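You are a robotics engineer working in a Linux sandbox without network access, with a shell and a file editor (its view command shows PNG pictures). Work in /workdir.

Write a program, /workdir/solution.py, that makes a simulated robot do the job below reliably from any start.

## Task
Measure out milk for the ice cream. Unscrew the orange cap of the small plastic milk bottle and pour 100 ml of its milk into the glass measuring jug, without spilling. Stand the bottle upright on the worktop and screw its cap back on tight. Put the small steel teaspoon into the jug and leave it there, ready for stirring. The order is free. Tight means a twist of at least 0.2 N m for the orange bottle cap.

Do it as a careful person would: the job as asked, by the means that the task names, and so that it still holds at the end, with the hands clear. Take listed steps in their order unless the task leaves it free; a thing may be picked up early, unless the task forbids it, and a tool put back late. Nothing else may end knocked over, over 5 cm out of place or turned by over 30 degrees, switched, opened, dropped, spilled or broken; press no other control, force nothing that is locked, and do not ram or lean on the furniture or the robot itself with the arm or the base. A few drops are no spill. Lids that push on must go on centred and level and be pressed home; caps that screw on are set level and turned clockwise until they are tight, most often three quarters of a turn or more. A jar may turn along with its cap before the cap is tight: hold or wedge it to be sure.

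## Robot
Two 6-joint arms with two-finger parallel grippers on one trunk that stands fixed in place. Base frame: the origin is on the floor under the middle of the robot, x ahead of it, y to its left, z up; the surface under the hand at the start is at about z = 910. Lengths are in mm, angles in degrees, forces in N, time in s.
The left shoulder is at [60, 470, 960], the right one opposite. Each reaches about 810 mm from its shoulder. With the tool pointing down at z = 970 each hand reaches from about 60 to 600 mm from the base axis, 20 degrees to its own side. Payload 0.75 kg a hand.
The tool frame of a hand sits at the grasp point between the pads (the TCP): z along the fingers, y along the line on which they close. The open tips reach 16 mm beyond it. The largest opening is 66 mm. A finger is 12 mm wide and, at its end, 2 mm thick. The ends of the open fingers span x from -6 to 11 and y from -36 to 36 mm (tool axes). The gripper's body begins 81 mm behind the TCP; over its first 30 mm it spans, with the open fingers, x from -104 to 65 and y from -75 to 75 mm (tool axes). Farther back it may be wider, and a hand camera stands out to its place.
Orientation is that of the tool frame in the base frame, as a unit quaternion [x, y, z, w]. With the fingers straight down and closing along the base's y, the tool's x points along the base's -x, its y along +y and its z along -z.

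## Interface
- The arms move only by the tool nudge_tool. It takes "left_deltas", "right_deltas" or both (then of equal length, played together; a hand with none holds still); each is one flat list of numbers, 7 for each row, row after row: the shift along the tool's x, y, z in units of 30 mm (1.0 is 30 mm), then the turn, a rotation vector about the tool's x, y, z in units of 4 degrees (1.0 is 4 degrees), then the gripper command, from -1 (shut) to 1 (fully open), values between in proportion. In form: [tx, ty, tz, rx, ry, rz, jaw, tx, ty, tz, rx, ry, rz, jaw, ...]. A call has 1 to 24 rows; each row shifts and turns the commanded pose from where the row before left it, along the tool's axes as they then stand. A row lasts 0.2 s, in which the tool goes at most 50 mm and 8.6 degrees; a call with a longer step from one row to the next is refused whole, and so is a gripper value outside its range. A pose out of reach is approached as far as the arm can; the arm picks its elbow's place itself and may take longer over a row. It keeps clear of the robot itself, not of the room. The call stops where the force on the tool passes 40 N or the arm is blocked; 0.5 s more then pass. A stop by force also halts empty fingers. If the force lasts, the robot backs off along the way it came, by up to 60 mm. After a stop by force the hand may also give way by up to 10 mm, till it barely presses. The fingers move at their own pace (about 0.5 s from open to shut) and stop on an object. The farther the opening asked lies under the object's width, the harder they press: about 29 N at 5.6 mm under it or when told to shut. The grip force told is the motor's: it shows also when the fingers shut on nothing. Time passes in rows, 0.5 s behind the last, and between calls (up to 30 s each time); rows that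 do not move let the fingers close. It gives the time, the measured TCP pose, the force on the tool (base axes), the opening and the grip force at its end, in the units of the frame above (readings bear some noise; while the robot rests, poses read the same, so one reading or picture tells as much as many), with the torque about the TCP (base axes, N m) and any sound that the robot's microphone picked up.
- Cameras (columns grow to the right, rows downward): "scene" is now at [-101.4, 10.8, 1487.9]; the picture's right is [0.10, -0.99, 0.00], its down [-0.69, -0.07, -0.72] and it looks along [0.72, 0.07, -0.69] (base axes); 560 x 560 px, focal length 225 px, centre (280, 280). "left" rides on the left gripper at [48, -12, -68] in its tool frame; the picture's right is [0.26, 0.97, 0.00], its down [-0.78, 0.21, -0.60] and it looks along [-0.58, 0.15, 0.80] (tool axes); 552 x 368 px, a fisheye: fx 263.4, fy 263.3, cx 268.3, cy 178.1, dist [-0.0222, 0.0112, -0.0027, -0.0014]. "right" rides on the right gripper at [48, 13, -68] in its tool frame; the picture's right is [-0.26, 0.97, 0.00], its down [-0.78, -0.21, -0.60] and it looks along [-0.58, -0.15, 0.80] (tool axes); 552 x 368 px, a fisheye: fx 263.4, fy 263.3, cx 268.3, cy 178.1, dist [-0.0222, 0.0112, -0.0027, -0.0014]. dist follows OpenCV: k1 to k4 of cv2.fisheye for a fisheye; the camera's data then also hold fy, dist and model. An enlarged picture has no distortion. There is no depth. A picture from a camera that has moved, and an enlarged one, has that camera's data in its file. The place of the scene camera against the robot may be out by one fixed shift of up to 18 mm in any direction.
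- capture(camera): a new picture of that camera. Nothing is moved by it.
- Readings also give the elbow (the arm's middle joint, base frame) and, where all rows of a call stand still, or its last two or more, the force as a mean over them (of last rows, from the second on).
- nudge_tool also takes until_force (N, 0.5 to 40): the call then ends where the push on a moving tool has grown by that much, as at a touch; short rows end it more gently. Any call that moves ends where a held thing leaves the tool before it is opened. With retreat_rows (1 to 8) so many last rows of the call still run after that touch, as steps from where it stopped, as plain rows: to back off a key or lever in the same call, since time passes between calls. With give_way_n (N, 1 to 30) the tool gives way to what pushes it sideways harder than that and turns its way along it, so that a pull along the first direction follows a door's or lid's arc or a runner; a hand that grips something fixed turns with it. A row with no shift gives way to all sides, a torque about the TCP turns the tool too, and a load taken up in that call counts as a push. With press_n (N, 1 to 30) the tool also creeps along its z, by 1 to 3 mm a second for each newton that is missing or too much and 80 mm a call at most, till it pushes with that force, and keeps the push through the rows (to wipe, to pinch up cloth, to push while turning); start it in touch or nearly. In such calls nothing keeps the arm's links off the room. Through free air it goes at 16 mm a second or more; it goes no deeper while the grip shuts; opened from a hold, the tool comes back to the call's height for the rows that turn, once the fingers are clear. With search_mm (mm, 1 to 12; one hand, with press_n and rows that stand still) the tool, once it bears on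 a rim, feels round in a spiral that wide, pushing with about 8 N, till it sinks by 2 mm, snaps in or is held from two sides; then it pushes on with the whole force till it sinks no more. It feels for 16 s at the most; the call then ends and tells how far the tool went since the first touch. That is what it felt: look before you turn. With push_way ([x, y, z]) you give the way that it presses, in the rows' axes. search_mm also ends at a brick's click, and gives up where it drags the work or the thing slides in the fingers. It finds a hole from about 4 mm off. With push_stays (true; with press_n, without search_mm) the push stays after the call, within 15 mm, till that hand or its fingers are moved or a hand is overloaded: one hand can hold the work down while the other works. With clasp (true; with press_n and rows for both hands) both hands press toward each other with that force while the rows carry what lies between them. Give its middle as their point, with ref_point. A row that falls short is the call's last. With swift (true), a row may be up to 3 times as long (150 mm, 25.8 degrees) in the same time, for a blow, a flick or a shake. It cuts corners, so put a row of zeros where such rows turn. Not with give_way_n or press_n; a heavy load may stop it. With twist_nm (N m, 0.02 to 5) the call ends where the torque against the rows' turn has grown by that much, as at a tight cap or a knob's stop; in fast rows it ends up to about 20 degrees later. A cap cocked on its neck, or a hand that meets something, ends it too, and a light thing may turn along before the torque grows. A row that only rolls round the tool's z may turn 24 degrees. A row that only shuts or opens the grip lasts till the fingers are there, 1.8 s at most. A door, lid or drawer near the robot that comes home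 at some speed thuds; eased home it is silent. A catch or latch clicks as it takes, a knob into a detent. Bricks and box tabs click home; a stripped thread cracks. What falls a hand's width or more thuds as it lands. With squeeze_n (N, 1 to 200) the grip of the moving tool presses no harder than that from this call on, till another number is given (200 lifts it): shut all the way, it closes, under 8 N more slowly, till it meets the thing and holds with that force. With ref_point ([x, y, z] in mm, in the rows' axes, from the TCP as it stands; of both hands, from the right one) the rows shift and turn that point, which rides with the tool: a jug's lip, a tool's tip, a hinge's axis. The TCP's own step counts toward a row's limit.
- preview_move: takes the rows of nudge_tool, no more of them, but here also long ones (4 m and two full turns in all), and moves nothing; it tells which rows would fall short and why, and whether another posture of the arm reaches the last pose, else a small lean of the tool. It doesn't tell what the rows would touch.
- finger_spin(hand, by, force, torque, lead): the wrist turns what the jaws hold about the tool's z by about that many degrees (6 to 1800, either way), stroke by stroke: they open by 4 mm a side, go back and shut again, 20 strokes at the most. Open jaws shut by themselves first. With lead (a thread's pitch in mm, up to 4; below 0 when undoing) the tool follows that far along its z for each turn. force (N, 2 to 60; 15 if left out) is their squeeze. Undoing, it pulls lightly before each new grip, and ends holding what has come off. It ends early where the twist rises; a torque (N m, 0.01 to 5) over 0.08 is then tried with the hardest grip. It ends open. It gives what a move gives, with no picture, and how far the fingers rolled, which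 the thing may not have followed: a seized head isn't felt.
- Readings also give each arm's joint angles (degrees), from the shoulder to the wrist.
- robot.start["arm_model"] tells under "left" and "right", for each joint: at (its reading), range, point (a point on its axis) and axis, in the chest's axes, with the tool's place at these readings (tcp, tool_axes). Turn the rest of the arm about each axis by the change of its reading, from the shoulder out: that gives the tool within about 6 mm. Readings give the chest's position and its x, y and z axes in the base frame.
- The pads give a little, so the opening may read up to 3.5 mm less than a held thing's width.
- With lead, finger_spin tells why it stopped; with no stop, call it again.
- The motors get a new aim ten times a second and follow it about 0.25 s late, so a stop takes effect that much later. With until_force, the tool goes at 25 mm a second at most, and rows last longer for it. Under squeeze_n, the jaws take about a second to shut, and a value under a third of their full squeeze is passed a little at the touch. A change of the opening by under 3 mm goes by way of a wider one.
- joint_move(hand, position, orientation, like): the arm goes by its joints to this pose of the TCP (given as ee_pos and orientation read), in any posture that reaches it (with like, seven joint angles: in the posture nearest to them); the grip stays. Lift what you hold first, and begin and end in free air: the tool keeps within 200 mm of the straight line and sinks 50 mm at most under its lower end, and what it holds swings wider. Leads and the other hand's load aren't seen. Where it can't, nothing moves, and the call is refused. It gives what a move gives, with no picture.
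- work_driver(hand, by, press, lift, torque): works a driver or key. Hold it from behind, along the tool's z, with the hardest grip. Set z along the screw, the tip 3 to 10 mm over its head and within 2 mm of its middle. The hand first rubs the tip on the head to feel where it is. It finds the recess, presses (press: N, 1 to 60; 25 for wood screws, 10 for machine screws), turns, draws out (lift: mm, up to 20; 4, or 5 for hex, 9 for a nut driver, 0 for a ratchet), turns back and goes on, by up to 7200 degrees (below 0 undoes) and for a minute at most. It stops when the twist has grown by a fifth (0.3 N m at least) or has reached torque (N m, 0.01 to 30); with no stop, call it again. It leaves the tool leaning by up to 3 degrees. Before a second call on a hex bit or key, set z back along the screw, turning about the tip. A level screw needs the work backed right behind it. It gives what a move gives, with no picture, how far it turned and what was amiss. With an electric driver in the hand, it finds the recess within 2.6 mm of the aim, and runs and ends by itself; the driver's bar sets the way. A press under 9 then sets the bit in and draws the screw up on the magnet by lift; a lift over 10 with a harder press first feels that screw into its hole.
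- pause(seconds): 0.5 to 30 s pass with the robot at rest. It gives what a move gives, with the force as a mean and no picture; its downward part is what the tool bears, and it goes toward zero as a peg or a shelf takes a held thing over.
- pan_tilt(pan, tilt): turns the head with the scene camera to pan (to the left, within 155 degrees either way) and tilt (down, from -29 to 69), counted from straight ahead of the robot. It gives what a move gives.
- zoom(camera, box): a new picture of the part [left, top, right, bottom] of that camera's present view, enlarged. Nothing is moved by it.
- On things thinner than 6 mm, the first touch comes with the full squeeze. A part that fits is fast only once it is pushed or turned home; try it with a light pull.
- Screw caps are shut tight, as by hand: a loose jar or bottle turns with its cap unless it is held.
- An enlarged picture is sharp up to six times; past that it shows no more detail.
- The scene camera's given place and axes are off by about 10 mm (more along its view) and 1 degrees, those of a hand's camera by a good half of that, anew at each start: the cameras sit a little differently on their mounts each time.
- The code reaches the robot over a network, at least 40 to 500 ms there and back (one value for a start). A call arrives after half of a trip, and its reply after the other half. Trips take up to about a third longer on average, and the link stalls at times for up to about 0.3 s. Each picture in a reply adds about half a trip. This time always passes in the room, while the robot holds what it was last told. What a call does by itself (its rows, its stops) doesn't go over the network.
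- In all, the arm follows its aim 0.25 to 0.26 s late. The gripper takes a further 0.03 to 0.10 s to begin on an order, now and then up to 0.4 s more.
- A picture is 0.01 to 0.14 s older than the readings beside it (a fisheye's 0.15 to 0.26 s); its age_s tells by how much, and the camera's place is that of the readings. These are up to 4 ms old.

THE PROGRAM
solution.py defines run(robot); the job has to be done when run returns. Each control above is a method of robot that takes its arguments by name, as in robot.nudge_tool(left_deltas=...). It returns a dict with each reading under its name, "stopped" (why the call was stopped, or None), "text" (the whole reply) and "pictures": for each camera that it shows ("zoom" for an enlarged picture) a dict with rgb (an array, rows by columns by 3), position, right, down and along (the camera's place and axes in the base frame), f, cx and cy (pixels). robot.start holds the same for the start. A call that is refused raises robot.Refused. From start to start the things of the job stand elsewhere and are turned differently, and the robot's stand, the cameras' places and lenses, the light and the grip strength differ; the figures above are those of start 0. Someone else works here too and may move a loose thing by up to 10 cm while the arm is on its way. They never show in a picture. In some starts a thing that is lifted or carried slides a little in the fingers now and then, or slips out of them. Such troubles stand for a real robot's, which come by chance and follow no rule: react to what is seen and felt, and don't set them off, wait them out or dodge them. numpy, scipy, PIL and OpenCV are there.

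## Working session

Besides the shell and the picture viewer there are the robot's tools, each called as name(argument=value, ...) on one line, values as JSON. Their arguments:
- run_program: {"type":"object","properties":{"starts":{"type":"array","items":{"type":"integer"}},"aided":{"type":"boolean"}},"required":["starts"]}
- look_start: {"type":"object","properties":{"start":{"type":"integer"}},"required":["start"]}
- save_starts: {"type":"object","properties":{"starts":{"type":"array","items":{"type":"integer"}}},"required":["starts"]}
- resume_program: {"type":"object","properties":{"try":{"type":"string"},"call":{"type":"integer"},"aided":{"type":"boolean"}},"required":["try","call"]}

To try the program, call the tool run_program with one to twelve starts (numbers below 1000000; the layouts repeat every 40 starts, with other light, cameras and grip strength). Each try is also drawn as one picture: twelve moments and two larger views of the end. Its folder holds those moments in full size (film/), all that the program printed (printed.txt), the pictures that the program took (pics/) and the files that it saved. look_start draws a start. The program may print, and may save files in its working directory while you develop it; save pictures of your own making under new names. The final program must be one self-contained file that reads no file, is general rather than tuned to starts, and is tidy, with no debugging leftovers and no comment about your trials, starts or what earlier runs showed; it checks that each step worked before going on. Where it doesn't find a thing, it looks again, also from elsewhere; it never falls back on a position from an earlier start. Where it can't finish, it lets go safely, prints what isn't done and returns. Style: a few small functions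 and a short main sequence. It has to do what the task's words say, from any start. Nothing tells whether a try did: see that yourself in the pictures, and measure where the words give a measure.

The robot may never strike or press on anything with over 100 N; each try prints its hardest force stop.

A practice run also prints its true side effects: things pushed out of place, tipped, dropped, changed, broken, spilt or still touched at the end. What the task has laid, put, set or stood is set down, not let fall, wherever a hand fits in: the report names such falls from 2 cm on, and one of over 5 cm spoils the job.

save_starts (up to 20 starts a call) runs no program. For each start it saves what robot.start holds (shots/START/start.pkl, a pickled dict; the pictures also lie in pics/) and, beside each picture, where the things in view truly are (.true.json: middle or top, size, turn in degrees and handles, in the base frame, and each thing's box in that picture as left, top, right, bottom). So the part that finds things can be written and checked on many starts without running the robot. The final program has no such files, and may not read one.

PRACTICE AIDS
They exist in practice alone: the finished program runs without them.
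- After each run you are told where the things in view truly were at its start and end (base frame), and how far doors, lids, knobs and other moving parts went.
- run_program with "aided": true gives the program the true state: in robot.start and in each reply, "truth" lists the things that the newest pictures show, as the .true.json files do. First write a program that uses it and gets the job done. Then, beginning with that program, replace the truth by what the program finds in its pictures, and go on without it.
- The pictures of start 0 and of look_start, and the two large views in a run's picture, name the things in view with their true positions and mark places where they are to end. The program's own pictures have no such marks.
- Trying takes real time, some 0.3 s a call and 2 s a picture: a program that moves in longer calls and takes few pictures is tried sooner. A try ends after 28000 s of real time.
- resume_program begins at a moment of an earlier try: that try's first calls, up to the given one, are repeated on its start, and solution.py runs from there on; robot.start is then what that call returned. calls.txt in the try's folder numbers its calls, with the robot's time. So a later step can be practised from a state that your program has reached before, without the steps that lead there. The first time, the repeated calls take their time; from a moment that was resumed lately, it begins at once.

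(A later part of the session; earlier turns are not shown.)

View /workdir/runs/059_start7026/film.png

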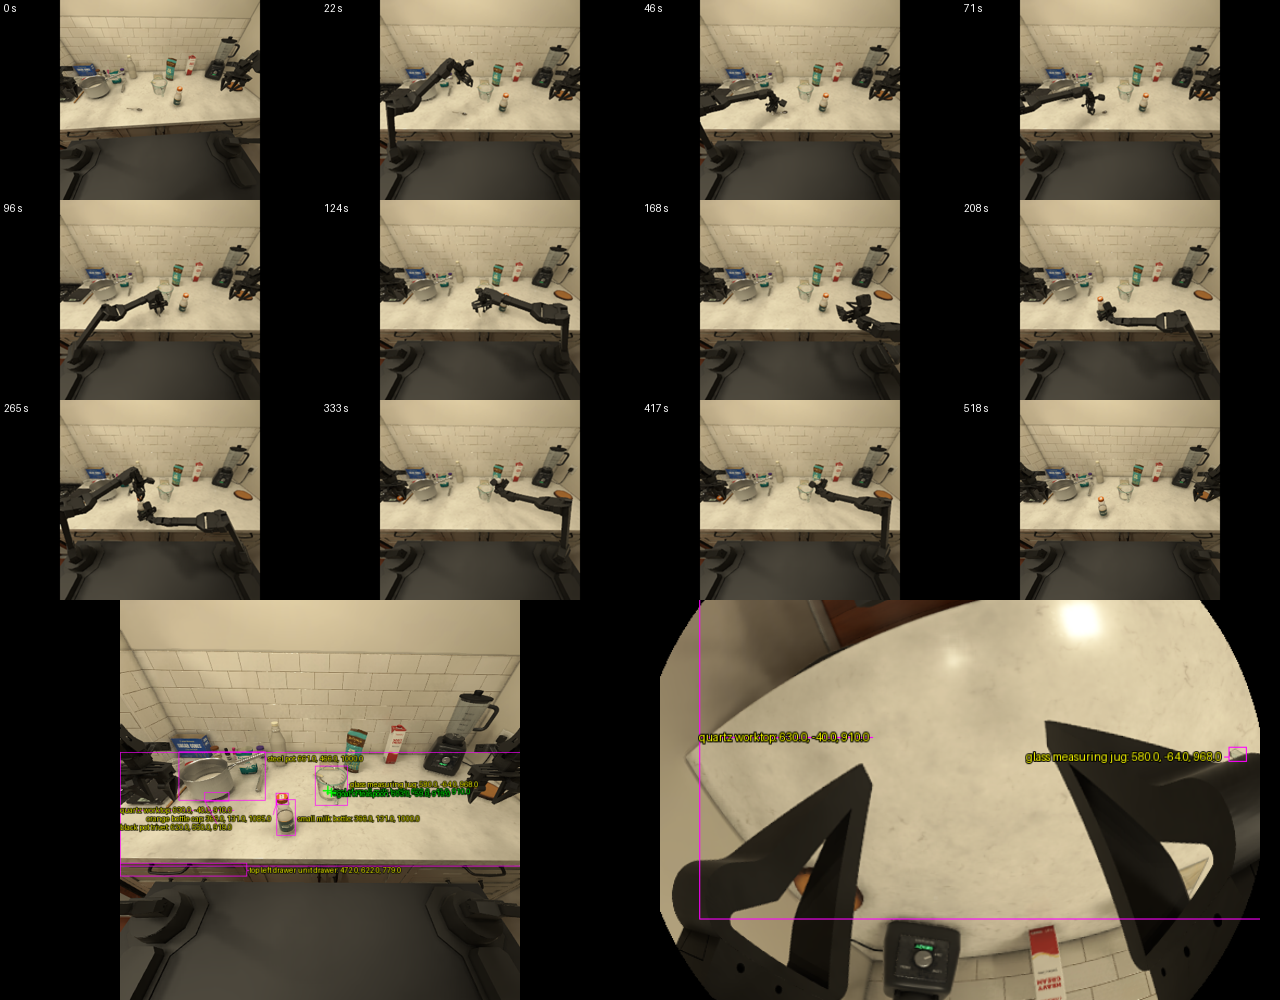

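View /workdir/runs/059_start9030/film.png

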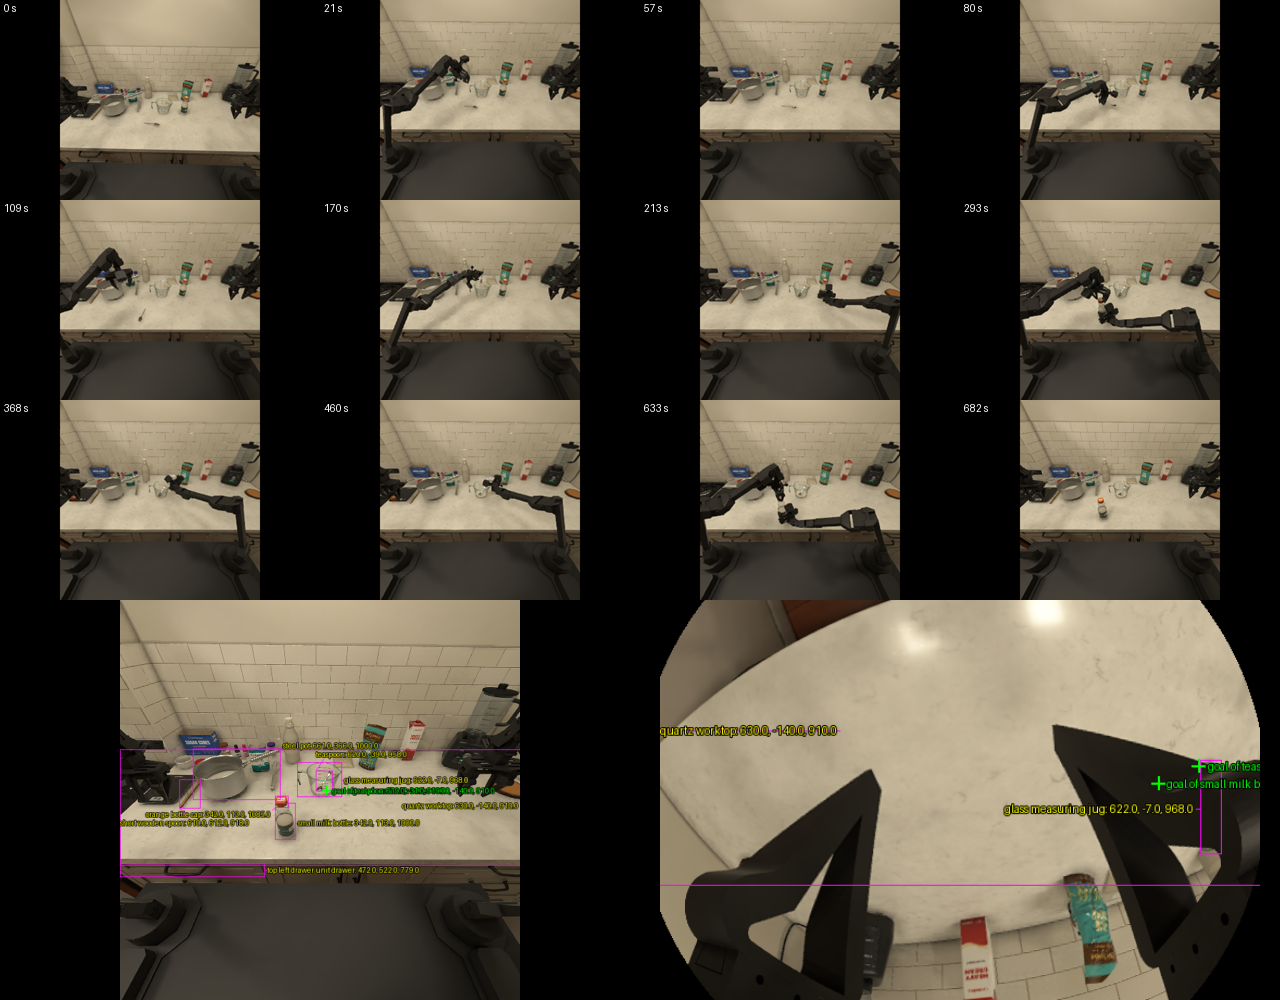

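View /workdir/runs/059_start3012/film.png

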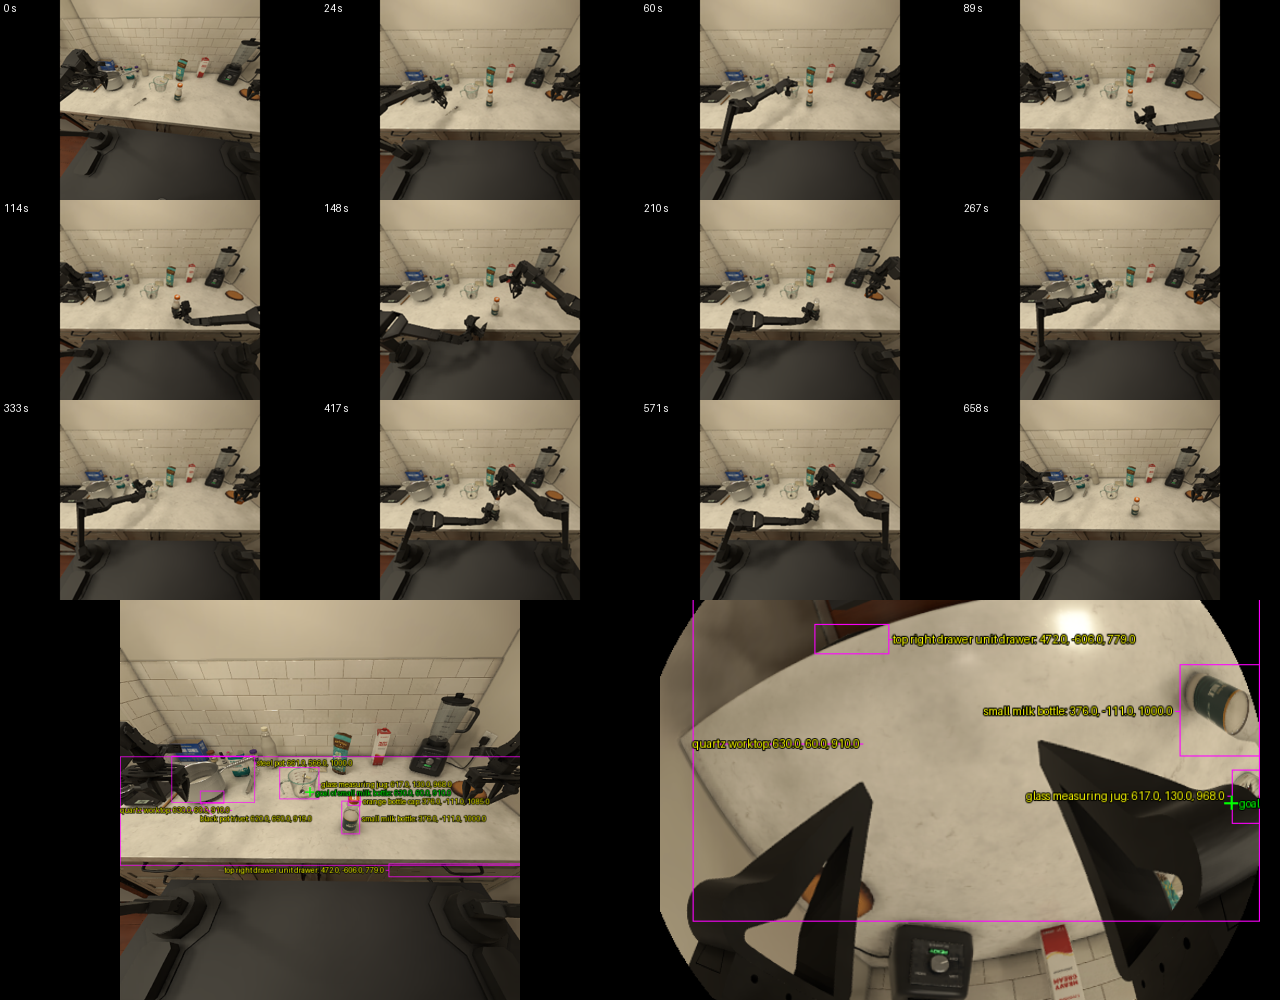

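```bash
cd /workdir; cat solution.py | sed -n 1,520p
```

```text
"""Put the teaspoon into the jug, pour in 100 ml of milk and close the bottle again.

Lengths are in mm and angles in degrees. Things are found by fitting their outlines to the pictures.
"""
import time
from collections import namedtuple
from contextlib import suppress
from functools import partial
from itertools import chain, product

import cv2
import numpy as np
from scipy import ndimage
from scipy.spatial.transform import Rotation

X, Y, Z = np.eye(3)
WORKTOP = 910


class Failed(Exception):
    """A step that could not be done."""


class Dropped(Exception):
    """A hand has lost what it held, so that it has to be picked up anew."""


MISHAPS = Failed, Dropped


# ---------------------------------------------------------------- geometry

def unit(v):
    return v / np.linalg.norm(v, axis=-1, keepdims=True)


def turn(vector):
    return Rotation.from_rotvec(vector, degrees=True).as_matrix()


def rotvec(matrix):
    return Rotation.from_matrix(matrix).as_rotvec(degrees=True)


def heading(v):
    return np.degrees(np.arctan2(v[1], v[0]))


def gap(a, b):
    """Horizontal distance."""
    return np.linalg.norm((a - b)[..., :2], axis=-1)


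class Pose:
    """A place p with axes R. `@` chains poses or maps points, `+` shifts in the outer frame."""

    def __init__(self, p=(0, 0, 0), R=np.eye(3)):
        self.p, self.R = np.array(p, float), R

    def __matmul__(self, other):
        if isinstance(other, Pose):
            return Pose(self @ other.p, self.R @ other.R)
        return np.asarray(other) @ self.R.T + self.p

    def __add__(self, shift):
        return Pose(self.p + shift, self.R)

    def __sub__(self, shift):
        return Pose(self.p - shift, self.R)

    @property
    def inv(self):
        return Pose(-self.p @ self.R, self.R.T)

    def moved(self, shift=(0, 0, 0), angles=(0, 0, 0)):
        """Shifted and turned along its own axes."""
        return self @ Pose(shift, turn(angles))


def between(start, end, count):
    """Evenly spaced poses on the straight way from one pose to another, the last included."""
    shift, angles = end.p - start.p, rotvec(start.R.T @ end.R)
    return [Pose(start.p + shift * t, start.R @ turn(angles * t)) for t in np.arange(1, count + 1) / count]


def steps(start, end, step, angle):
    """How many steps of so many mm and degrees lie between two poses."""
    way = start.inv @ end
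    return int(max(np.linalg.norm(way.p) / step, np.linalg.norm(rotvec(way.R)) / angle)) + 1


def standing(place, yaw=0):
    return Pose([place[0], place[1], WORKTOP], turn(Z * yaw))


# ---------------------------------------------------------------- pictures

Edge = namedtuple("Edge", "channel least points inward")


class View:
    """A picture with its camera, split into channels that do not depend on the light."""

    def __init__(self, picture, camera=None):
        axes = np.column_stack([picture["right"], picture["down"], picture["along"]])
        self.camera = camera or Pose(picture["position"], Rotation.from_matrix(axes).as_matrix())
        self.rgb, self.f = picture["rgb"], picture["f"]
        self.centre = np.array([picture["cx"], picture["cy"]])
        self.lens = [*picture["dist"][::-1], 1] if picture.get("model") == "fisheye" else None
        r, g, b = np.moveaxis(np.log(cv2.GaussianBlur(self.rgb.astype(np.float32), (0, 0), 0.7) + 8), 2, 0)
        dark, orange, green = (c - np.median(c[r >= np.median(r)]) for c in (-(r + g + b) / 3, r - b, g - r))
        self.channels = {"dark": dark, "bright": -dark, "orange": orange, "green": green, "cap": np.tanh(orange),
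                         "white": -dark / 3 - orange, "label": 0.7 * np.tanh((dark / 2 + green) / 0.7)}

    def project(self, points):
        d = self.camera.inv @ points
        if self.lens is None:
            return self.centre + self.f * d[..., :2] / np.maximum(d[..., 2:], 1)
        angle = np.arctan2(np.linalg.norm(d[..., :2], axis=-1, keepdims=True), d[..., 2:])
        return self.centre + self.f * unit(d[..., :2] + 1e-9) * angle * np.polyval(self.lens, angle ** 2)

    def rays(self, pixels):
        a = (pixels - self.centre) / self.f + 1e-9
        radius = np.linalg.norm(a, axis=-1, keepdims=True)
        angle = np.arctan(radius) if self.lens is None else radius / np.polyval(self.lens, radius ** 2)
        return np.concatenate([unit(a) * np.sin(angle), np.cos(angle)], -1) @ self.camera.R.T

    def sample(self, channel, pixels):
        return ndimage.map_coordinates(self.channels[channel], [pixels[..., 1] - 0.5, pixels[..., 0] - 0.5],
                                       order=1, cval=np.nan)


def across(view, pose, edge, offsets):
    """An edge's pixels, their inward normals, and the channel's values at offsets along those."""
    pixels = view.project(pose @ edge.points)
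    normals = unit(np.gradient(pixels, axis=0) + 1e-9)[:, ::-1] * [1, -1]
    normals *= np.sign(np.sum(normals * (view.project(pose @ (edge.points + edge.inward)) - pixels), 1))[:, None]
    return pixels, normals, view.sample(edge.channel, pixels[:, None] + offsets[:, None] * normals[:, None])


def contrast(view, pose, edges, offset=1.5):
    """How clearly the edges show just there, from -1 to 1."""
    rises = [np.diff(across(view, pose, edge, np.array([-offset, offset]))[2]) / (3 * edge.least) for edge in edges]
    return np.tanh(np.nan_to_num(np.concatenate(rises))).mean()


def sweep(view, shape, poses, offset=1.5):
    """Of some poses the one at which a shape shows most clearly."""
    return max(poses, key=lambda pose: contrast(view, pose, shape(pose.inv @ view.camera.p), offset))


def trace(view, pose, edge, reach):
    """The strongest step near each point of an edge: its pixel, the normal, and whether it is clear."""
    offsets = np.arange(-reach - 2, reach + 2.1, 0.5)
    pixels, normals, values = across(view, pose, edge, offsets)
    rises = np.nan_to_num(ndimage.correlate1d(values, np.array([-1, -1, -1, 0, 1, 1, 1]) / 3, axis=1))
    best = np.argmax((rises * (1 - 0.4 * (offsets / reach) ** 2))[:, 4:-4], 1) + 4
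    a, b, c = (rises[np.arange(len(best)), best + k] for k in (-1, 0, 1))
    offset = offsets[best] + np.clip((c - a) / np.maximum(2 * b - a - c, 1e-6), -2, 2) / 4
    return pixels + offset[:, None] * normals, normals, b > edge.least


def fit(view, shape, guess, spread, reaches=(20, 12, 6, 3, 2, 2), pivot=0):
    """Move a shape from `guess` onto the picture's edges, by about `spread` along and about its axes at height `pivot`.

    Gives its pose and the share of its outline that was seen there.
    """
    def place(u):
        return guess.moved(Z * pivot).moved(*np.reshape(u * spread, (2, 3))).moved(-Z * pivot)

    def miss(u):
        return np.sum((view.project(place(u) @ points) - found) * normals, 1)[clear]

    u = np.zeros(6)
    for reach in reaches:
        edges = shape(place(u).inv @ view.camera.p)
        points = np.concatenate([edge.points for edge in edges])
        found, normals, clear = map(np.concatenate, zip(*(trace(view, place(u), edge, reach) for edge in edges)))
        error = miss(u)
        slope = np.array([miss(u + d) - error for d in np.eye(6) / 100]).T * 100
        step = np.zeros(6)
        for _ in range(8):
            weighted = slope.T / (max(reach / 4, 0.5) ** 2 + (error + slope @ step) ** 2)
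            step = -np.linalg.solve(weighted @ slope + np.eye(6), weighted @ error + u)
        u = u + step
    shown = np.isfinite(view.sample("dark", view.project(place(u) @ points))).sum()
    return place(u), np.sum(np.abs(miss(u)) < 1.2) / max(shown, 0.8 * len(points))


def best_fit(fits):
    return max(fits, key=lambda pair: pair[1])


def shifted(pose, within, step):
    """A pose at each place of a level grid around it."""
    line = np.arange(-within, within + step / 2, step)
    return [pose + [x, y, 0] for x, y in product(line, line)]


def zoom(robot, camera, view, place, half):
    """An enlarged picture round a place in a camera's present view, `half` pixels to each side."""
    column, row = np.clip(view.project(place), half, np.array(view.rgb.shape[1::-1]) - half).astype(int).tolist()
    box = [column - half, row - half, column + half, row + half]
    return View(robot.zoom(camera=camera, box=box)["pictures"]["zoom"], view.camera)


# ---------------------------------------------------------------- outlines, in each thing's own frame

WAIST, NECK, CAP_MIDDLE, BOTTLE_TOP, JUG_TOP = 140, 164, 175, 184, 116
FINGER_EDGES = (((14.4, 49.7, -18), (8.2, 37.1, 12), 14, -X),
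                ((6, 33, 16.3), (0, 33, 16.3), 6, -Z),
                ((-3.5, 33.4, 12), (-18.6, 37.5, -30), 16, X))
SPOON_PROFILE = np.array([[0, 2.5, 3], [3, 4.4, 3], [18, 4.7, 3], [55, 3.3, 8], [85, 2, 13.5], [93, 2.5, 12],
                          [97, 8, 11.5], [104, 12.6, 11], [115, 14.5, 10.5], [126, 12.8, 10], [135, 8.5, 9.5],
                          [140, 3.5, 9]])


def arc(eye, r, z, angles):
    """Points round the z axis; angle 0 faces the eye."""
    a = np.radians(angles + heading(eye))
    return np.column_stack(np.broadcast_arrays(r * np.cos(a), r * np.sin(a), z))


def towards_axis(points):
    return -unit(points * [1, 1, 0])


def band(eye, channel, least, r, low, high):
    """The two sides, the near lower edge and the near upper edge of a band round the z axis."""
    graze = np.degrees(np.arccos(min(r / np.hypot(*eye[:2]), 1)))
    sides = [arc(eye, r, np.linspace(low + 3, high - 3, int(high - low) // 4), a) for a in (graze, -graze)]
    front = np.linspace(13 - graze, graze - 13, 15)
    return [Edge(channel, least, side, towards_axis(side)) for side in sides] + [
        Edge(channel, least, arc(eye, r, low, front), Z), Edge(channel, least, arc(eye, r, high, front), -Z)]


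def cap_shape(eye):
    edges = band(eye, "cap", 0.2, 20.4, 166, BOTTLE_TOP)
    if eye[2] > BOTTLE_TOP:
        back = arc(eye, 19.9, BOTTLE_TOP, np.linspace(95, 265, 15))
        edges[3] = Edge("cap", 0.2, back, towards_axis(back))
    return edges


def bottle_shape(eye):
    ring = Edge("orange", 0.12, arc(eye, 31.2, 86, np.linspace(-60, 60, 15)), -Z)
    return band(eye, "label", 0.12, 31.2, 19.5, 81.7) + [ring] + cap_shape(eye)


def held_bottle_shape(eye):
    """The sides of the label, as far as the fingers leave them free, and the orange ring above it."""
    sides = band(eye, "dark", 0.1, 31.2, 19, 60)[:2]
    return sides + [Edge("orange", 0.12, arc(eye, 31.2, z, np.linspace(-60, 60, 25)), inward)
                    for z, inward in ((81.7, Z), (86, -Z))]


def held_cap_shape(eye):
    near, far = arc(eye, 20.4, 166, np.arange(-50, 51, 4)), arc(eye, 19.9, BOTTLE_TOP, np.arange(122, 239, 4))
    return [Edge("cap", 0.12, near, Z), Edge("cap", 0.12, far, towards_axis(far))]


def neck_shape(eye, span=180):
    """The white flange under the thread."""
    outer, inner = (arc(eye, r, NECK, np.linspace(-span, span, 50)) for r in (20.7, 17.7))
    return [Edge("white", 0.02, outer, towards_axis(outer)), Edge("white", 0.02, inner, -towards_axis(inner))]


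def half_neck_shape(eye):
    return neck_shape(eye, 72)


def jug_rim(eye, r, z, angles):
    """Like `arc`, with the spout at +x."""
    from_spout = (angles + heading(eye) + 180) % 360 - 180
    return arc(eye, r + 11.7 * np.exp(-(from_spout / 14) ** 2), z, angles)


def jug_bore(z):
    return 52.5 + 0.157 * z


def jug_shape(eye):
    inner = jug_rim(eye, 71.6, 114.9, np.arange(-180, 180, 6))
    far, near = jug_rim(eye, 75.7, 115.3, np.arange(102, 259, 6)), jug_rim(eye, 75.5, 110.3, np.arange(-78, 79, 6))
    return [Edge("green", 0.04, inner, -towards_axis(inner)), Edge("green", 0.04, far, towards_axis(far)),
            Edge("green", 0.04, near, towards_axis(near)),
            Edge("green", 0.02, arc(eye, 54.7, 2, np.linspace(-55, 55, 25)), Z),
            Edge("green", 0.015, arc(eye, 58.3, 7.4, np.linspace(115, 245, 25)), -Z)]


def spoon_side(sign):
    """The spoon's origin lies under the end of its handle, and +x points to the bowl."""
    x = np.r_[0:92:4, 93:141:2.6]
    return np.column_stack([x, sign * np.interp(x, *SPOON_PROFILE.T[:2]), np.interp(x, *SPOON_PROFILE.T[::2])])


def spoon_shape(eye):
    ends = [np.linspace([x, -2, z], [x, 2, z], 5) for x, _, z in SPOON_PROFILE[[0, -1]]]
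    return [Edge("dark", 0.06, spoon_side(sign), -sign * Y) for sign in (1, -1)] + [
        Edge("dark", 0.06, ends[0], X), Edge("dark", 0.06, ends[1], -X)]


def finger_shape(eye):
    return [Edge("dark", 0.3, np.linspace(a, b, count) * [1, sign, 1], inward)
            for a, b, count, inward in FINGER_EDGES for sign in (1, -1)]


# ---------------------------------------------------------------- finding things

def top_view(view, channel, height, near, within, step=2):
    """A channel redrawn as if seen from straight above, and the place that each of its cells shows."""
    line = np.arange(-within, within + 1, step)
    places = np.stack(np.broadcast_arrays(near[0] + line, near[1] + line[:, None], WORKTOP + height), -1)
    return np.nan_to_num(view.sample(channel, view.project(places)), nan=2).astype(np.float32), places


def matches(image, places, parts, around, yaws, least):
    """Scores and standing poses, best first, at which a top view is high along each part and low around them."""
    middle = around.mean(0) * [1, 1, 0]

    def mean(points, yaw):
        columns, rows = np.int32(np.round((points - middle) @ turn(Z * yaw).T / 2) + 55).T[:2]
        kernel = np.zeros((111, 111), np.float32)
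        kernel[rows, columns] = 1
        return cv2.filter2D(image, -1, kernel / kernel.sum(), borderType=cv2.BORDER_REPLICATE)

    scores = np.array([np.min([mean(part, yaw) for part in parts], 0) - 1.5 * mean(around, yaw) for yaw in yaws])
    best = scores.max(0)
    peaks = np.argwhere((best == ndimage.maximum_filter(best, 25)) & (best > least))
    return [(best[i, j], standing(places[i, j], yaws[scores[:, i, j].argmax()]).moved(-middle))
            for i, j in sorted(peaks, key=lambda at: -best[tuple(at)])[:3]]


def spoon_guesses(view, near, within):
    dark, places = top_view(view, "dark", 8, near, within)
    worktop = cv2.morphologyEx(cv2.medianBlur(dark, 5), cv2.MORPH_OPEN, np.ones((21, 21)))
    spots = np.clip(np.abs(dark - worktop) * 3 - 0.3, 0, 1)
    spots[worktop > 0.9] = 0.5
    bowl = arc(X, 9, 0, np.arange(0, 360, 15)) * [1.6, 1, 0] + X * 116
    around = np.concatenate([spoon_side(sign) * [1.2, 1, 1] + [-14, 14 * sign, 0] for sign in (1, -1)])
    parts = np.linspace(8 * X, 50 * X), np.linspace(50 * X, 92 * X), bowl
    return matches(cv2.GaussianBlur(spots, (0, 0), 0.8), places, parts, around, range(0, 360, 6), 0.4)


def jug_guesses(view, near, within):
    green, places = top_view(view, "green", JUG_TOP - 3, near, within)
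    lines = np.clip(cv2.morphologyEx(green, cv2.MORPH_TOPHAT, np.ones((9, 9))) * 5, 0, 1)
    inside, rim, outside = (arc(X, r, 0, np.arange(0, 360, 3)) for r in (63, 73.6, 84))
    for score, guess in matches(cv2.GaussianBlur(lines, (0, 0), 1), places, [rim], np.r_[inside, outside], [0], 0.15):
        pose = fit(view, jug_shape, guess, (20, 20, 20, 1, 1, 0.01), (20, 12, 6, 3))[0]
        yield score, sweep(view, jug_shape, [pose.moved(angles=Z * yaw) for yaw in range(0, 360, 4)])


def bottle_guesses(view, near, within):
    """Orange blobs, each as far off as a cap of that apparent width would be."""
    orange, green = view.channels["orange"], view.channels["green"]
    blobs, count = ndimage.label(ndimage.binary_closing((orange > 0.75) & (green < -0.38) & (orange + green > 0.15)))
    sizes = np.bincount(blobs.ravel())[1:]
    for index in np.argsort(-sizes)[:min(8, np.sum(sizes > 25))]:
        rays = view.rays(np.argwhere(blobs == index + 1)[:, ::-1] + 0.5)
        middle = unit(rays.max(0) + rays.min(0))
        cap = view.camera.p + middle * 41 / (np.ptp(rays @ unit(np.cross(middle, Z))) + 0.5 / view.f)
        if gap(cap, near) < within:
            for lean in (0 * X, 4 * X, -4 * X, 4 * Y, -4 * Y):
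                yield 0.7, Pose(cap, turn(lean)).moved(-Z * CAP_MIDDLE)


Thing = namedtuple("Thing", "name shape guesses spread middle enough")
SPOON = Thing("teaspoon", spoon_shape, spoon_guesses, (10, 8, 4, 0.3, 0.3, 6), (70, 0, 7), 0.55)
JUG = Thing("jug", jug_shape, jug_guesses, (20, 20, 20, 3, 3, 8), (0, 0, 60), 0.42)
BOTTLE = Thing("bottle", bottle_shape, bottle_guesses, (20, 20, 20, 4, 4, 1), (0, 0, 90), 0.57)


def find(view, thing, near, within):
    """How well a thing shows within that distance of the pose where it is expected (0 to 1), and its pose."""
    best, unmoved = (0, None), [] if thing is SPOON else [(2 * thing.enough - 0.44, near)]
    for score, guess in chain(unmoved, thing.guesses(view, near @ thing.middle, within)):
        pose, share = best_fit(fit(view, thing.shape, guess, thing.spread, reaches)
                               for reaches in ((20, 12, 6, 3, 2, 2), (8, 5, 3, 2)))
        if (score + share) / 2 > best[0] and abs(pose.p[2] - WORKTOP) < 60 and pose.R[2, 2] > 0.97:
            best = (score + share) / 2, pose
        if best[0] > 0.75:
            break
    return best


class Head:
    """The scene camera. Its tilt and height are corrected by the jug, which stands upright on the worktop."""

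    def __init__(self, robot):
        self.robot = robot
        robot.pan_tilt(pan=0, tilt=42)
        self.wide = View(robot.capture(camera="scene")["pictures"]["scene"])
        jug, camera = self.locate(JUG), self.wide.camera
        if jug:
            level = turn(np.degrees(np.cross(jug.R[:, 2], Z)))
            self.wide.camera = Pose([*camera.p[:2], WORKTOP - (level @ (jug.p - camera.p))[2]], level @ camera.R)

    def zoom(self, place, half=47):
        return zoom(self.robot, "scene", self.wide, place, half)

    def inspect(self, thing, near):
        return find(self.zoom(near @ thing.middle), thing, near, 120)

    def study_jug(self, near):
        """An enlarged picture of the jug, and the jug's pose in it."""
        view = self.zoom(near @ JUG.middle)
        quality, jug = find(view, JUG, near, 120)
        if quality < JUG.enough:
            raise Failed("the jug was not seen")
        return view, jug

    def locate(self, thing, near=None):
        """A thing's pose, or None. It is looked for at `near` first, then all over the worktop."""
        quality, pose = self.inspect(thing, near) if near else (0, None)
        if quality < thing.enough:
            guesses = [guess for tile in np.array([[500, 210, 950], [500, -210, 950]])
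                       for guess in thing.guesses(self.zoom(tile, int(self.wide.f * 0.45)), tile, 290)]
            tried = []
            for _, guess in sorted(guesses, key=lambda pair: -pair[0]):
                if quality < 0.7 and len(tried) < 4 and all(gap(guess.p, place) > 30 for place in tried):
                    tried.append(guess.p)
                    quality, pose = max((quality, pose), self.inspect(thing, guess), key=lambda pair: pair[0])
        return pose if quality >= thing.enough else None

    def grounded(self, pose):
        """A pose with its distance taken from where the line of sight meets the worktop."""
        ray = pose.p - self.wide.camera.p
        return standing(pose.p + ray * (WORKTOP - pose.p[2]) / ray[2], heading(pose.R[:, 0]))


# ---------------------------------------------------------------- arms

UPPER_ARM, FOREARM, WRIST, BEND = 305.9, 300, 200, 11.31
LOWEST, HIGHEST = np.array([-170, -95, 40, -170, 12, -173]), np.array([170, 66, 170, 170, 124, 173])
FORWARD, EMPTY = turn(Y * 90), 0.6
HAND_BALLS = np.array([[0, 35, -30, 18], [0, -35, -30, 18], [0, 55, -95, 26], [0, -55, -95, 26], [0, 0, -115, 35],
                       [-82, 0, -100, 28], [-45, 0, -115, 22], [48, 0, -85, 25], [0, 0, -160, 35]])


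def pointing(azimuth, pitch):
    """Tool axes that point that way and dip by `pitch`, with the hand's camera below."""
    return turn(Z * azimuth) @ turn(Y * pitch) @ FORWARD


def swung(pose, shift):
    """A tool's pose with the fingertips shifted a little to the side by the wrist, which has the least friction."""
    return Pose(pose.p + shift, turn(np.degrees(np.cross(pose.R[:, 2], shift)) / WRIST) @ pose.R)


def raised(pose, height):
    return pose + Z * max(WORKTOP + height - pose.p[2], 0)


class Arm:
    """The kinematics of one arm. Side is 1 for the right one and -1 for the left."""

    def __init__(self, side):
        self.side, self.shoulder = side, np.array([60, -470 * side, 960])

    def elbow(self, q):
        return self.shoulder + turn(Z * self.side * q[0]) @ turn(Y * (q[1] + BEND)) @ Z * UPPER_ARM

    def tool(self, q):
        forearm = turn(Z * self.side * q[0]) @ turn(Y * (q[1] + q[2] - 90))
        axes = forearm @ turn(X * self.side * q[3]) @ turn(Y * q[4]) @ turn(X * self.side * q[5]) @ FORWARD
        return Pose(self.elbow(q) + forearm[:, 0] * FOREARM + axes[:, 2] * WRIST, axes)

    def stretch(self, pose):
        """How far out from the shoulder the wrist is."""
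        return gap(pose @ (-Z * WRIST), self.shoulder)

    def joints(self, pose):
        wrist = pose @ (-Z * WRIST) - self.shoulder
        reach = np.linalg.norm(wrist)
        upper, lower = (np.degrees(np.arccos(np.clip((a * a + reach ** 2 - b * b) / (2 * a * reach), -1, 1)))
                        for a, b in ((UPPER_ARM, FOREARM), (FOREARM, UPPER_ARM)))
        rise = np.degrees(np.arcsin(wrist[2] / reach))
        lean, dip = 90 - rise - upper - BEND, lower - rise
        m = (turn(Z * heading(wrist)) @ turn(Y * dip)).T @ pose.R @ FORWARD.T
        roll, bend, spin = np.degrees([np.arctan2(m[1, 0], -m[2, 0]), np.arccos(np.clip(m[0, 0], -1, 1)),
                                       np.arctan2(m[0, 1], m[0, 2])])
        return np.array([self.side * heading(wrist), lean, dip + 90 - lean, self.side * roll, bend, self.side * spin])

    def room(self, pose, tubes=()):
        """The least margin of a pose: in mm to the worktop and to upright tubes, and 2 for each degree of a joint."""
        q = self.joints(pose)
        balls = np.r_[pose @ HAND_BALLS[:, :3], np.linspace(pose @ (-Z * WRIST), self.elbow(q), 7)]
        radii = np.r_[HAND_BALLS[:, 3], [40] * 7]
        margins = [2 * (q - LOWEST), 2 * (HIGHEST - q), balls[:, 2] - radii - WORKTOP]
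        for foot, radius, wall, height in tubes:
            outside = np.maximum([np.abs(gap(balls, foot) - radius) - wall, balls[:, 2] - WORKTOP - height], 0)
            margins.append(np.hypot(*outside) - radii)
        return min(margin.min() for margin in margins)


class Hand(Arm):
    """An arm with its gripper and camera. It learns two errors of its soft joints as it goes:

    `lag`, by how much each joint stays behind its command (a bias, and a part that depends on the way it turns),
    and `slack`, by how much each joint truly differs from its reading. `seat` is a held thing's pose in the tool frame,
    and `rest` the tool's pose in which a lifted thing can be set down.
    """

    def __init__(self, robot, name):
        super().__init__(1 if name == "right" else -1)
        self.robot, self.name, self.jaw, self.laden = robot, name, 1, False
        self.lag = np.array([[0.05, 0.15], [-0.9, 1.1], [-0.1, 0.45], [0, 0.25], [0, 0.25], [0.05, 0.2]])
        self.lag_doubt = np.array([np.diag(sigma) ** 2 for sigma in [(0.1, 0.05), (0.4, 0.4)] + [(0.2, 0.07)] * 4])
        self.slack, self.landmark = np.zeros(6), np.zeros(2)
        self.slack_doubt = np.diag([1.5, 1.5, 1.5, 2.5, 2.5, 2.5, 500, 500]) ** 2
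        self.read(robot.start)
        self.settle()
        self.last_look, self.sighting, self.seat, self.rest = self.q, None, None, None
        self.mount = self.find_mount(robot.start["pictures"][name])

    def find_mount(self, picture):
        """The camera's pose in the tool frame, corrected by the look of the open fingers."""
        given = self.pose.inv @ View(picture).camera
        view = View(picture, given)
```

```bash
cd /workdir; cat solution.py | sed -n 520,930p
```

```text
        view = View(picture, given)
        fingers, share = best_fit(fit(view, finger_shape, Pose(shift), [6] * 3 + [0.4] * 3, (40, 40, 20, 10, 5, 3))
                                  for shift in product((-10, 0, 10), repeat=3))
        return fingers.inv @ given if share > 0.5 else given

    @property
    def pose(self):
        return self.tool(self.q + self.slack)

    @property
    def goal(self):
        return self.tool(self.aim + self.slack)

    def angles(self, pose):
        """The joint readings for a pose, which is drawn in towards the shoulder as far as the arm needs."""
        while (self.joints(pose) - self.slack)[2] < LOWEST[2] - 3:
            pose = pose + 2 * unit((self.shoulder - pose @ (-Z * WRIST)) * [1, 1, 0.2])
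        return np.clip(self.joints(pose) - self.slack, LOWEST - 3, HIGHEST + 0.5)

    def read(self, reply):
        axes = Rotation.from_quat(reply[self.name + "_orientation"]).as_matrix()
        self.q = self.joints(Pose(reply[self.name + "_ee_pos"], axes))
        self.width = reply[self.name + "_width"]

    def settle(self):
        """Take the present readings as what was commanded, as they are after a stop."""
        self.aim, self.command, self.lead = self.q, self.tool(self.q), np.zeros(6)

    def load_changed(self):
        self.lag_doubt[:, 0, 0] += np.array([0.2, 0.4, 0.5, 0.5, 0.7, 0.3]) ** 2

    def strain(self, q):
        """A factor on each joint's lag. That of the shoulder grows with the weight it bears."""
        return np.array([1, max(self.stretch(self.tool(q)) - 110 + 200 * self.laden, 130) / 340, 1, 1, 1, 1])

    def ahead(self, q):
        """The pose to command so that the joints come to q."""
        return self.tool(np.clip(q + self.lead * self.strain(q), LOWEST - 5, HIGHEST + 1.5))

    def send(self, poses, **options):
        """Command these poses, one after the other. Gives the reason if the robot stopped on the way."""
        rows = []
        for pose in poses:
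            for command in between(self.command, pose, steps(self.command, pose, 45, 8)):
                step, self.command = self.command.inv @ command, command
                rows.append([*(step.p / 30), *(rotvec(step.R) / 4), self.jaw])
        for first in range(0, len(rows), 24):
            deltas = np.ravel(rows[first:first + 24]).astype(float).tolist()
            reply = self.robot.nudge_tool(**{self.name + "_deltas": deltas}, **options)
            self.read(reply)
            if reply["stopped"]:
                self.settle()
                self.load_changed()
                break
        if self.seat and self.width < EMPTY:
            self.seat, self.laden = None, False
            raise Dropped(f"the {self.name} hand lost its hold")
        return reply["stopped"]

    def follow(self, path, free=True, **options):
        """Go through joint angles, leading each joint by its lag. In free air, learn from what is left over."""
        start, way, poses = self.q, np.zeros(6), []
        last = self.q if path[0] is self.aim else self.aim
        for q in path:
            turning = np.abs(q - last) > 0.12
            way, last = np.where(turning, np.sign(q - last), way), np.where(turning, q, last)
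            self.lead = np.where(turning, self.lag[:, 0] + way * self.lag[:, 1], self.lead)
            poses.append(self.ahead(q))
        stopped = self.send(poses, **options)
        if stopped:
            return stopped
        self.aim, far = path[-1], np.linalg.norm(self.q - start) / 60
        driven = np.maximum(way * (self.q - start), way * (self.aim - self.q)) > 0.08
        for j in np.flatnonzero(driven & free):
            doubt = self.lag_doubt[j] + np.diag([0.04 + 0.3 * far, 0.02 + (0.2 if j == 1 else 0.04) * far]) ** 2
            h = np.array([1, way[j]]) * self.strain(self.q)[j]
            gain = doubt @ h / (h @ doubt @ h + (0.15 if j < 3 else 0.3) ** 2)
            self.lag[j] += gain * np.clip(self.aim[j] - self.q[j], -2, 2)
            self.lag_doubt[j] = doubt - np.outer(gain, h @ doubt)
        return None

    def move(self, pose, step=22, angle=5, tries=1, **options):
        """Go in a straight line, by so many mm and degrees a row. Further tries take out what is left."""
        path = [self.angles(each) for each in between(self.goal, pose, steps(self.goal, pose, step, angle))]
        stopped = self.follow(path, **options)
        for _ in range(tries - 1):
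            if not stopped and np.linalg.norm(self.pose.p - pose.p) > 0.8:
                stopped = self.follow([self.aim], **options)
        return stopped

    def travel(self, pose, height=250):
        """Rise to that height over the worktop, go over to a pose by the joints, and come down on it."""
        if self.goal.p[2] < WORKTOP + height - 20:
            self.go(raised(self.goal, height))
        path = [self.aim]
        for q in np.linspace(self.aim, self.angles(raised(pose, height)), 150):
            if steps(self.tool(path[-1]), self.tool(q), 26, 6) > 1:
                path.append(q)
        if self.follow(path[1:] + [q]):
            raise Failed(f"the {self.name} hand was stopped on its way")
        if pose.p[2] < WORKTOP + height:
            self.go(pose)

    def go(self, pose, **options):
        """Like `move`, where nothing may be in the way."""
        if self.move(pose, **options):
            raise Failed(f"the {self.name} hand was stopped on its way")

    def touch_down(self, pose, above, below):
        """Sink past a pose until something bears the hand, and stay there, barely pressing. Tells if it touched."""
        self.move(pose + Z * above, step=10)
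        offset = np.clip(self.pose.p[2] - self.goal.p[2], -3, 3)
        for height in np.arange(above - 5, -below - 8, -5):
            before = self.pose.p[2]
            stopped = self.move(pose + Z * height, free=False)
            if stopped or self.pose.p[2] > max(self.goal.p[2] + offset + 5.5, before - 1.5):
                self.aim, self.laden, self.rest = self.q, False, None
                self.send([self.ahead(self.q)])
                self.load_changed()
                return True
        return False

    def grip(self, jaw):
        self.jaw, self.seat, self.laden, self.rest = jaw, None, False, None
        self.send([self.command] * 3)
        return self.width

    def release(self):
        """Open the fingers and draw them straight back."""
        self.grip(1)
        self.aim = self.q
        self.move(self.goal.moved(-Z * 36), step=4)
        self.move(self.goal.moved(-Z * (20 if self.goal.R[2, 2] < -0.7 else 120)))

    def look(self):
        """A picture from the hand, taken after the camera's delay has passed."""
        time.sleep(0.3)
        return View(self.robot.capture(camera=self.name)["pictures"][self.name], self.pose @ self.mount)

    def locate(self, thing, near, fresh=False):
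        """Where an upright thing is, as this hand sees it, or None. `fresh` if it last looked at another."""
        quality, pose = find(self.look(), thing, near, 170)
        if quality < thing.enough:
            return None
        seen = self.pose.inv @ pose
        self.learn(seen, fresh)
        pose = self.pose @ seen
        return standing(pose @ thing.middle, heading(pose.R[:, 0]))

    def learn(self, seen, fresh):
        """Kalman update of the slack from a thing, seen in the tool frame, that stands upright on the worktop."""
        def error(state):
            thing = self.tool(self.q + state[:6]) @ seen
            return np.r_[thing @ (Z * 120) - [*state[6:], WORKTOP + 120], np.degrees(axes @ thing.R[:, 2])]

        place = (self.pose @ seen).p
        along = unit((place - (self.pose @ self.mount).p) * [1, 1, 0])
        axes = np.array([along, np.cross(Z, along)])
        doubt = self.slack_doubt
        doubt[:6, :6] += np.eye(6) * (0.02 + (np.linalg.norm(self.q - self.last_look) / 150) ** 2)
        if fresh or np.linalg.norm(place[:2] - self.landmark) > 25:
            doubt[6:], doubt[:, 6:], self.landmark = 0, 0, place[:2]
            doubt[6:, 6:] = np.eye(2) * 500 ** 2
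        state = np.r_[self.slack, self.landmark]
        slope = np.array([error(state + d) - error(state) for d in np.eye(8) / 100]).T * 100
        gain = doubt @ slope.T @ np.linalg.inv(slope @ doubt @ slope.T + np.diag([2, 2, 2, 2, 0.4]) ** 2)
        state -= gain @ error(state)
        self.slack, self.landmark, self.last_look = state[:6], state[6:], self.q
        self.slack_doubt = doubt - gain @ slope @ doubt

    def own(self, pose):
        """A pose that the head gave, shifted to where this hand finds it."""
        if self.sighting is None:
            return pose
        q, seen, by_head = self.sighting
        return pose + (self.tool(q + self.slack) @ seen - by_head) * [1, 1, 0]

    def park(self):
        self.jaw = -1 if self.seat else 1
        self.travel(Pose([300, -470 * self.side, WORKTOP + 250], pointing(0, 90)))


# ---------------------------------------------------------------- the scene

def best_of(options, rooms, wanted=10):
    """Of (cost, option) pairs the cheapest with the wanted room, else the one with most: its room and itself."""
    best = -np.inf, None
    for _, option in sorted(options, key=lambda pair: pair[0]):
        room = min(rooms(option))
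        if room > best[0] + 1:
            best = room, option
        if room >= wanted:
            break
    return best


class Scene:
    """The head, the hands, where the things were last seen, how far the bottle was tipped, and the ml poured."""

    def __init__(self, robot):
        self.robot, self.places, self.tilt, self.volume = robot, {}, 61, 0
        self.hands = [Hand(robot, "left"), Hand(robot, "right")]
        self.clear()
        self.head = Head(robot)

    def clear(self):
        """Open and park the hands that hold nothing."""
        for hand in self.hands:
            if abs(hand.pose.p[1]) < 440 and not hand.seat:
                hand.park()

    def let_go(self):
        """Set down what the hands still hold, the bottle last, and park them."""
        for hand in sorted(self.hands, key=lambda hand: hand.width):
            if hand.seat and hand.rest:
                for pose in (hand.goal, hand.rest):
                    hand.move(raised(pose, 210), step=14, angle=4)
                hand.touch_down(hand.rest, 40, 30)
            if hand.jaw < 1:
                hand.release()
        self.clear()

    def look_for(self, thing, again=True):
        """Where a thing stands now. If it does not show, look again with the empty hands out of the way."""
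        pose = self.head.locate(thing, self.places.get(thing))
        if not pose and again:
            self.clear()
            pose = self.head.locate(thing)
            if not pose:
                raise Failed(f"the {thing.name} was not found")
        if pose:
            self.places[thing] = self.head.grounded(pose)
        return self.places[thing]

    def tubes(self, hand, bottle=True):
        """What a hand keeps clear of, each as (foot, radius, half the wall's thickness, height)."""
        parts = (0, 72, 4, JUG_TOP), (76, 0, 12, JUG_TOP), (-95, 0, 12, 106), (-114, 0, 12, 106)
        tubes = [(hand.own(self.places[JUG]) @ (X * x), *size) for x, *size in parts]
        return tubes + [(hand.own(self.places[BOTTLE]).p, 0, 32, BOTTLE_TOP)] * bottle

    def compare(self, hand, thing):
        """A thing as a hand sees it, or None. The head looks too, so that the hand can use what the head sees."""
        seen = hand.locate(thing, hand.own(self.places[thing]), fresh=True)
        if seen and not hand.sighting:
            by_head = self.look_for(thing, again=False)
            if gap(seen.p, by_head.p) < 70:
                hand.sighting = hand.q, hand.pose.inv @ seen.p, by_head.p
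        return seen

    def sight(self, hand):
        """Take a hand to where it sees the jug, unless it has been compared with the head before."""
        for swing in (0, 25, -25):
            if not hand.sighting:
                jug = self.places[JUG].p
                azimuth = heading(jug - hand.shoulder) + swing
                hand.travel(Pose(jug + turn(Z * azimuth) @ [-190, 0, 250], pointing(azimuth, 60)))
                self.compare(hand, JUG)
        if not hand.sighting:
            raise Failed(f"the {hand.name} hand did not see the jug")


def retry(step, *arguments, after=Failed):
    """Do a step, and begin it anew up to three times where it fails."""
    for _ in range(3):
        try:
            return step(*arguments)
        except after as reason:
            print(f"Trying again, as {reason}.")
    return step(*arguments)


# ---------------------------------------------------------------- the teaspoon

SPOON_HOLD, TIPS, BOWL_TIP = 32, 16, np.array([138, 0, 8])


def spoon_grasp(hand, spoon, tubes):
    """The most upright grasp of the handle, as the tool's pose in the spoon's frame."""
    options = [(abs(pitch + 3) + 3 * abs(roll) + 2 * abs(yaw),
                Pose(X * (SPOON_HOLD + abs(roll) / 2), turn(Z * yaw) @ turn(X * roll) @ turn(Y * (180 + pitch))))
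               for pitch, roll, yaw in product(range(-24, 25, 8), range(-24, 25, 8), (0, 7, -7))]
    return best_of([(cost, tips.moved(-Z * TIPS)) for cost, tips in options],
                   lambda grasp: (hand.room((spoon @ grasp).moved(-Z * back), tubes) for back in (0, 45)))


def spoon_drop(hand, grasp, jug, tubes):
    """The tool's poses with the held spoon over the jug, and on its bottom, leaning as far as there is room."""
    bowl = grasp.inv @ BOWL_TIP
    lean = np.degrees(np.arctan2(bowl[2] - TIPS, -bowl[0]))

    def holding(azimuth, slope, offset, height):
        axes = pointing(azimuth, 90 - slope + lean) @ turn(Z * 180)
        return Pose(jug.p + turn(Z * azimuth) @ [offset, 0, height] - axes @ bowl, axes)

    ahead = heading(jug.p - hand.shoulder)
    options = [(slope + abs(abs(swing) - 20) / 10,
                (holding(ahead + swing, slope + 14, -35, JUG_TOP + 22), holding(ahead + swing, slope, -40, 8)))
               for swing, slope in product((-65, -50, -35, -22, -14, 14, 22, 35, 50, 65), (54, 60, 66, 72, 78))]
    return best_of(options, lambda poses: (hand.room(pose, tubes) for pose in poses), 8)


def spoon_plan(scene):
    """The hand to take the spoon, and where it has to lay it for the other one if it cannot reach the jug."""
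    spoon, jug, tubes, grasps, merits = scene.places[SPOON], scene.places[JUG], scene.tubes, {}, {}
    for hand in scene.hands:
        room, grasp = grasps[hand] = spoon_grasp(hand, hand.own(spoon), tubes(hand))
        room = min(room, spoon_drop(hand, grasp, hand.own(jug), tubes(hand))[0])
        if room > 3:
            merits[hand] = min(room, 8) + 30 * abs(grasp.R[2, 2])
    if merits:
        return max(merits, key=merits.get), None
    taker, other = sorted(scene.hands, key=lambda hand: gap(hand.shoulder, jug.p))
    giver = other if grasps[other][0] > -5 else taker
    upright = Pose([SPOON_HOLD, 0, TIPS], turn(Y * 180))

    def rooms(place):
        yield giver.room(giver.own(place) @ grasps[giver][1], tubes(giver))
        yield from (taker.room(taker.own(place) @ upright + Z * height, tubes(taker)) for height in (0, 45))

    options = [(abs(x - 380) + abs(y) / 2 + abs(yaw - 20) / 3, standing([x, y], yaw).moved(-X * SPOON_HOLD))
               for x, y, yaw in product((380, 420), (0, 60, -60), range(-100, 101, 20))]
    return giver, best_of(options, rooms)[1]


def see_spoon(hand, near):
    """The spoon as a hand sees it. Steel may hardly show, so less will do where it lies as expected."""
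    quality, spoon = find(hand.look(), SPOON, near, 170)
    if quality < 0.4 or quality < SPOON.enough and gap(spoon.p, near.p) > 25:
        raise Failed("the hand did not see the teaspoon")
    return spoon


def pick_spoon(scene, hand):
    """Grip the handle with the fingertips and lift it."""
    spoon = hand.own(scene.places[SPOON])
    for back in (100, 45, 45, 45):
        room, grasp = spoon_grasp(hand, spoon, scene.tubes(hand))
        if room < -5:
            raise Failed("there is no room to grip the teaspoon")
        over = (spoon @ grasp).moved([back / 5, 0, -back])
        (hand.travel if back > 45 or gap(over.p, hand.goal.p) > 70 else hand.go)(over)
        spoon, before = see_spoon(hand, spoon), spoon
        if back == 45 and gap(spoon @ SPOON.middle, before @ SPOON.middle) < 15:
            break
    pose, hand.jaw = standing(spoon.p, heading(spoon.R[:, 0])) @ grasp, -0.2
    hand.touch_down(pose, 14, 22)
    hand.move(hand.goal - Z * 16 * abs(pose.R[2, 1]), free=False)
    hand.grip(-1)
    if hand.move(hand.pose + Z * 40, step=10) or not EMPTY < hand.width < 14:
        lay_down(hand, pose)
        raise Failed("the teaspoon was not in the fingers")
    hand.seat, hand.rest = grasp.inv, pose


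def lay_down(hand, pose):
    hand.touch_down(pose, 14, 22)
    hand.grip(-0.2)
    hand.move(pose.moved(-Z * 45))
    hand.jaw = 1


def stand_spoon(scene, hand):
    """Stand the held spoon in the jug and let it lean there."""
    for _ in range(4):
        planned = scene.places[JUG]
        jug = hand.own(planned)
        over, inside = spoon_drop(hand, hand.seat.inv, jug, scene.tubes(hand))[1]
        hand.travel(over, 270)
        if gap(scene.look_for(JUG, again=False).p, planned.p) < 10:
            break
    hand.go(inside + Z * 60, step=14)
    seen, share = fit(hand.look(), jug_shape, jug, (8, 8, 8, 0.2, 0.2, 3))
    if share > 0.25:
        over, inside = over + (seen.p - jug.p), inside + (seen.p - jug.p)
    hand.go(inside + Z * 20, step=12)
    hand.go(inside + Z * 2, step=6)
    hand.grip(0)
    hand.move(inside + Z * 35, step=7)
    hand.move(over.moved(-Z * 15))
    hand.park()


def jug_floor(scene):
    """How dark the jug's bottom looks, cell by cell."""
    view, jug = scene.head.study_jug(scene.places[JUG])
    cells = np.array([[x, y, 14] for x, y in product(range(-50, 51, 2), repeat=2) if np.hypot(x, y) < 50])
    return view.sample("dark", view.project(jug @ cells))


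def put_spoon_in_jug(scene):
    for _ in range(3):
        scene.let_go()
        scene.look_for(JUG), scene.look_for(BOTTLE), scene.look_for(SPOON)
        empty, (hand, relay) = jug_floor(scene), spoon_plan(scene)
        scene.sight(hand)
        pick_spoon(scene, hand)
        if not relay:
            stand_spoon(scene, hand)
            if np.mean(np.abs(jug_floor(scene) - empty) > 0.3) < 0.015:
                raise Failed("the teaspoon does not show in the jug")
            return
        pose = hand.own(relay) @ hand.seat.inv
        hand.travel(pose + Z * 30)
        lay_down(hand, pose)
    raise Failed("no hand can take the teaspoon to the jug")


# ---------------------------------------------------------------- holding the bottle

GRIP_HEIGHT, GRIP_PITCH, CARRY_HEIGHT, LIFTING_REACH, ROLL = 68, 12, 140, 495, 160
SIDE_GRIP = Pose(Z * GRIP_HEIGHT, pointing(0, GRIP_PITCH))
```

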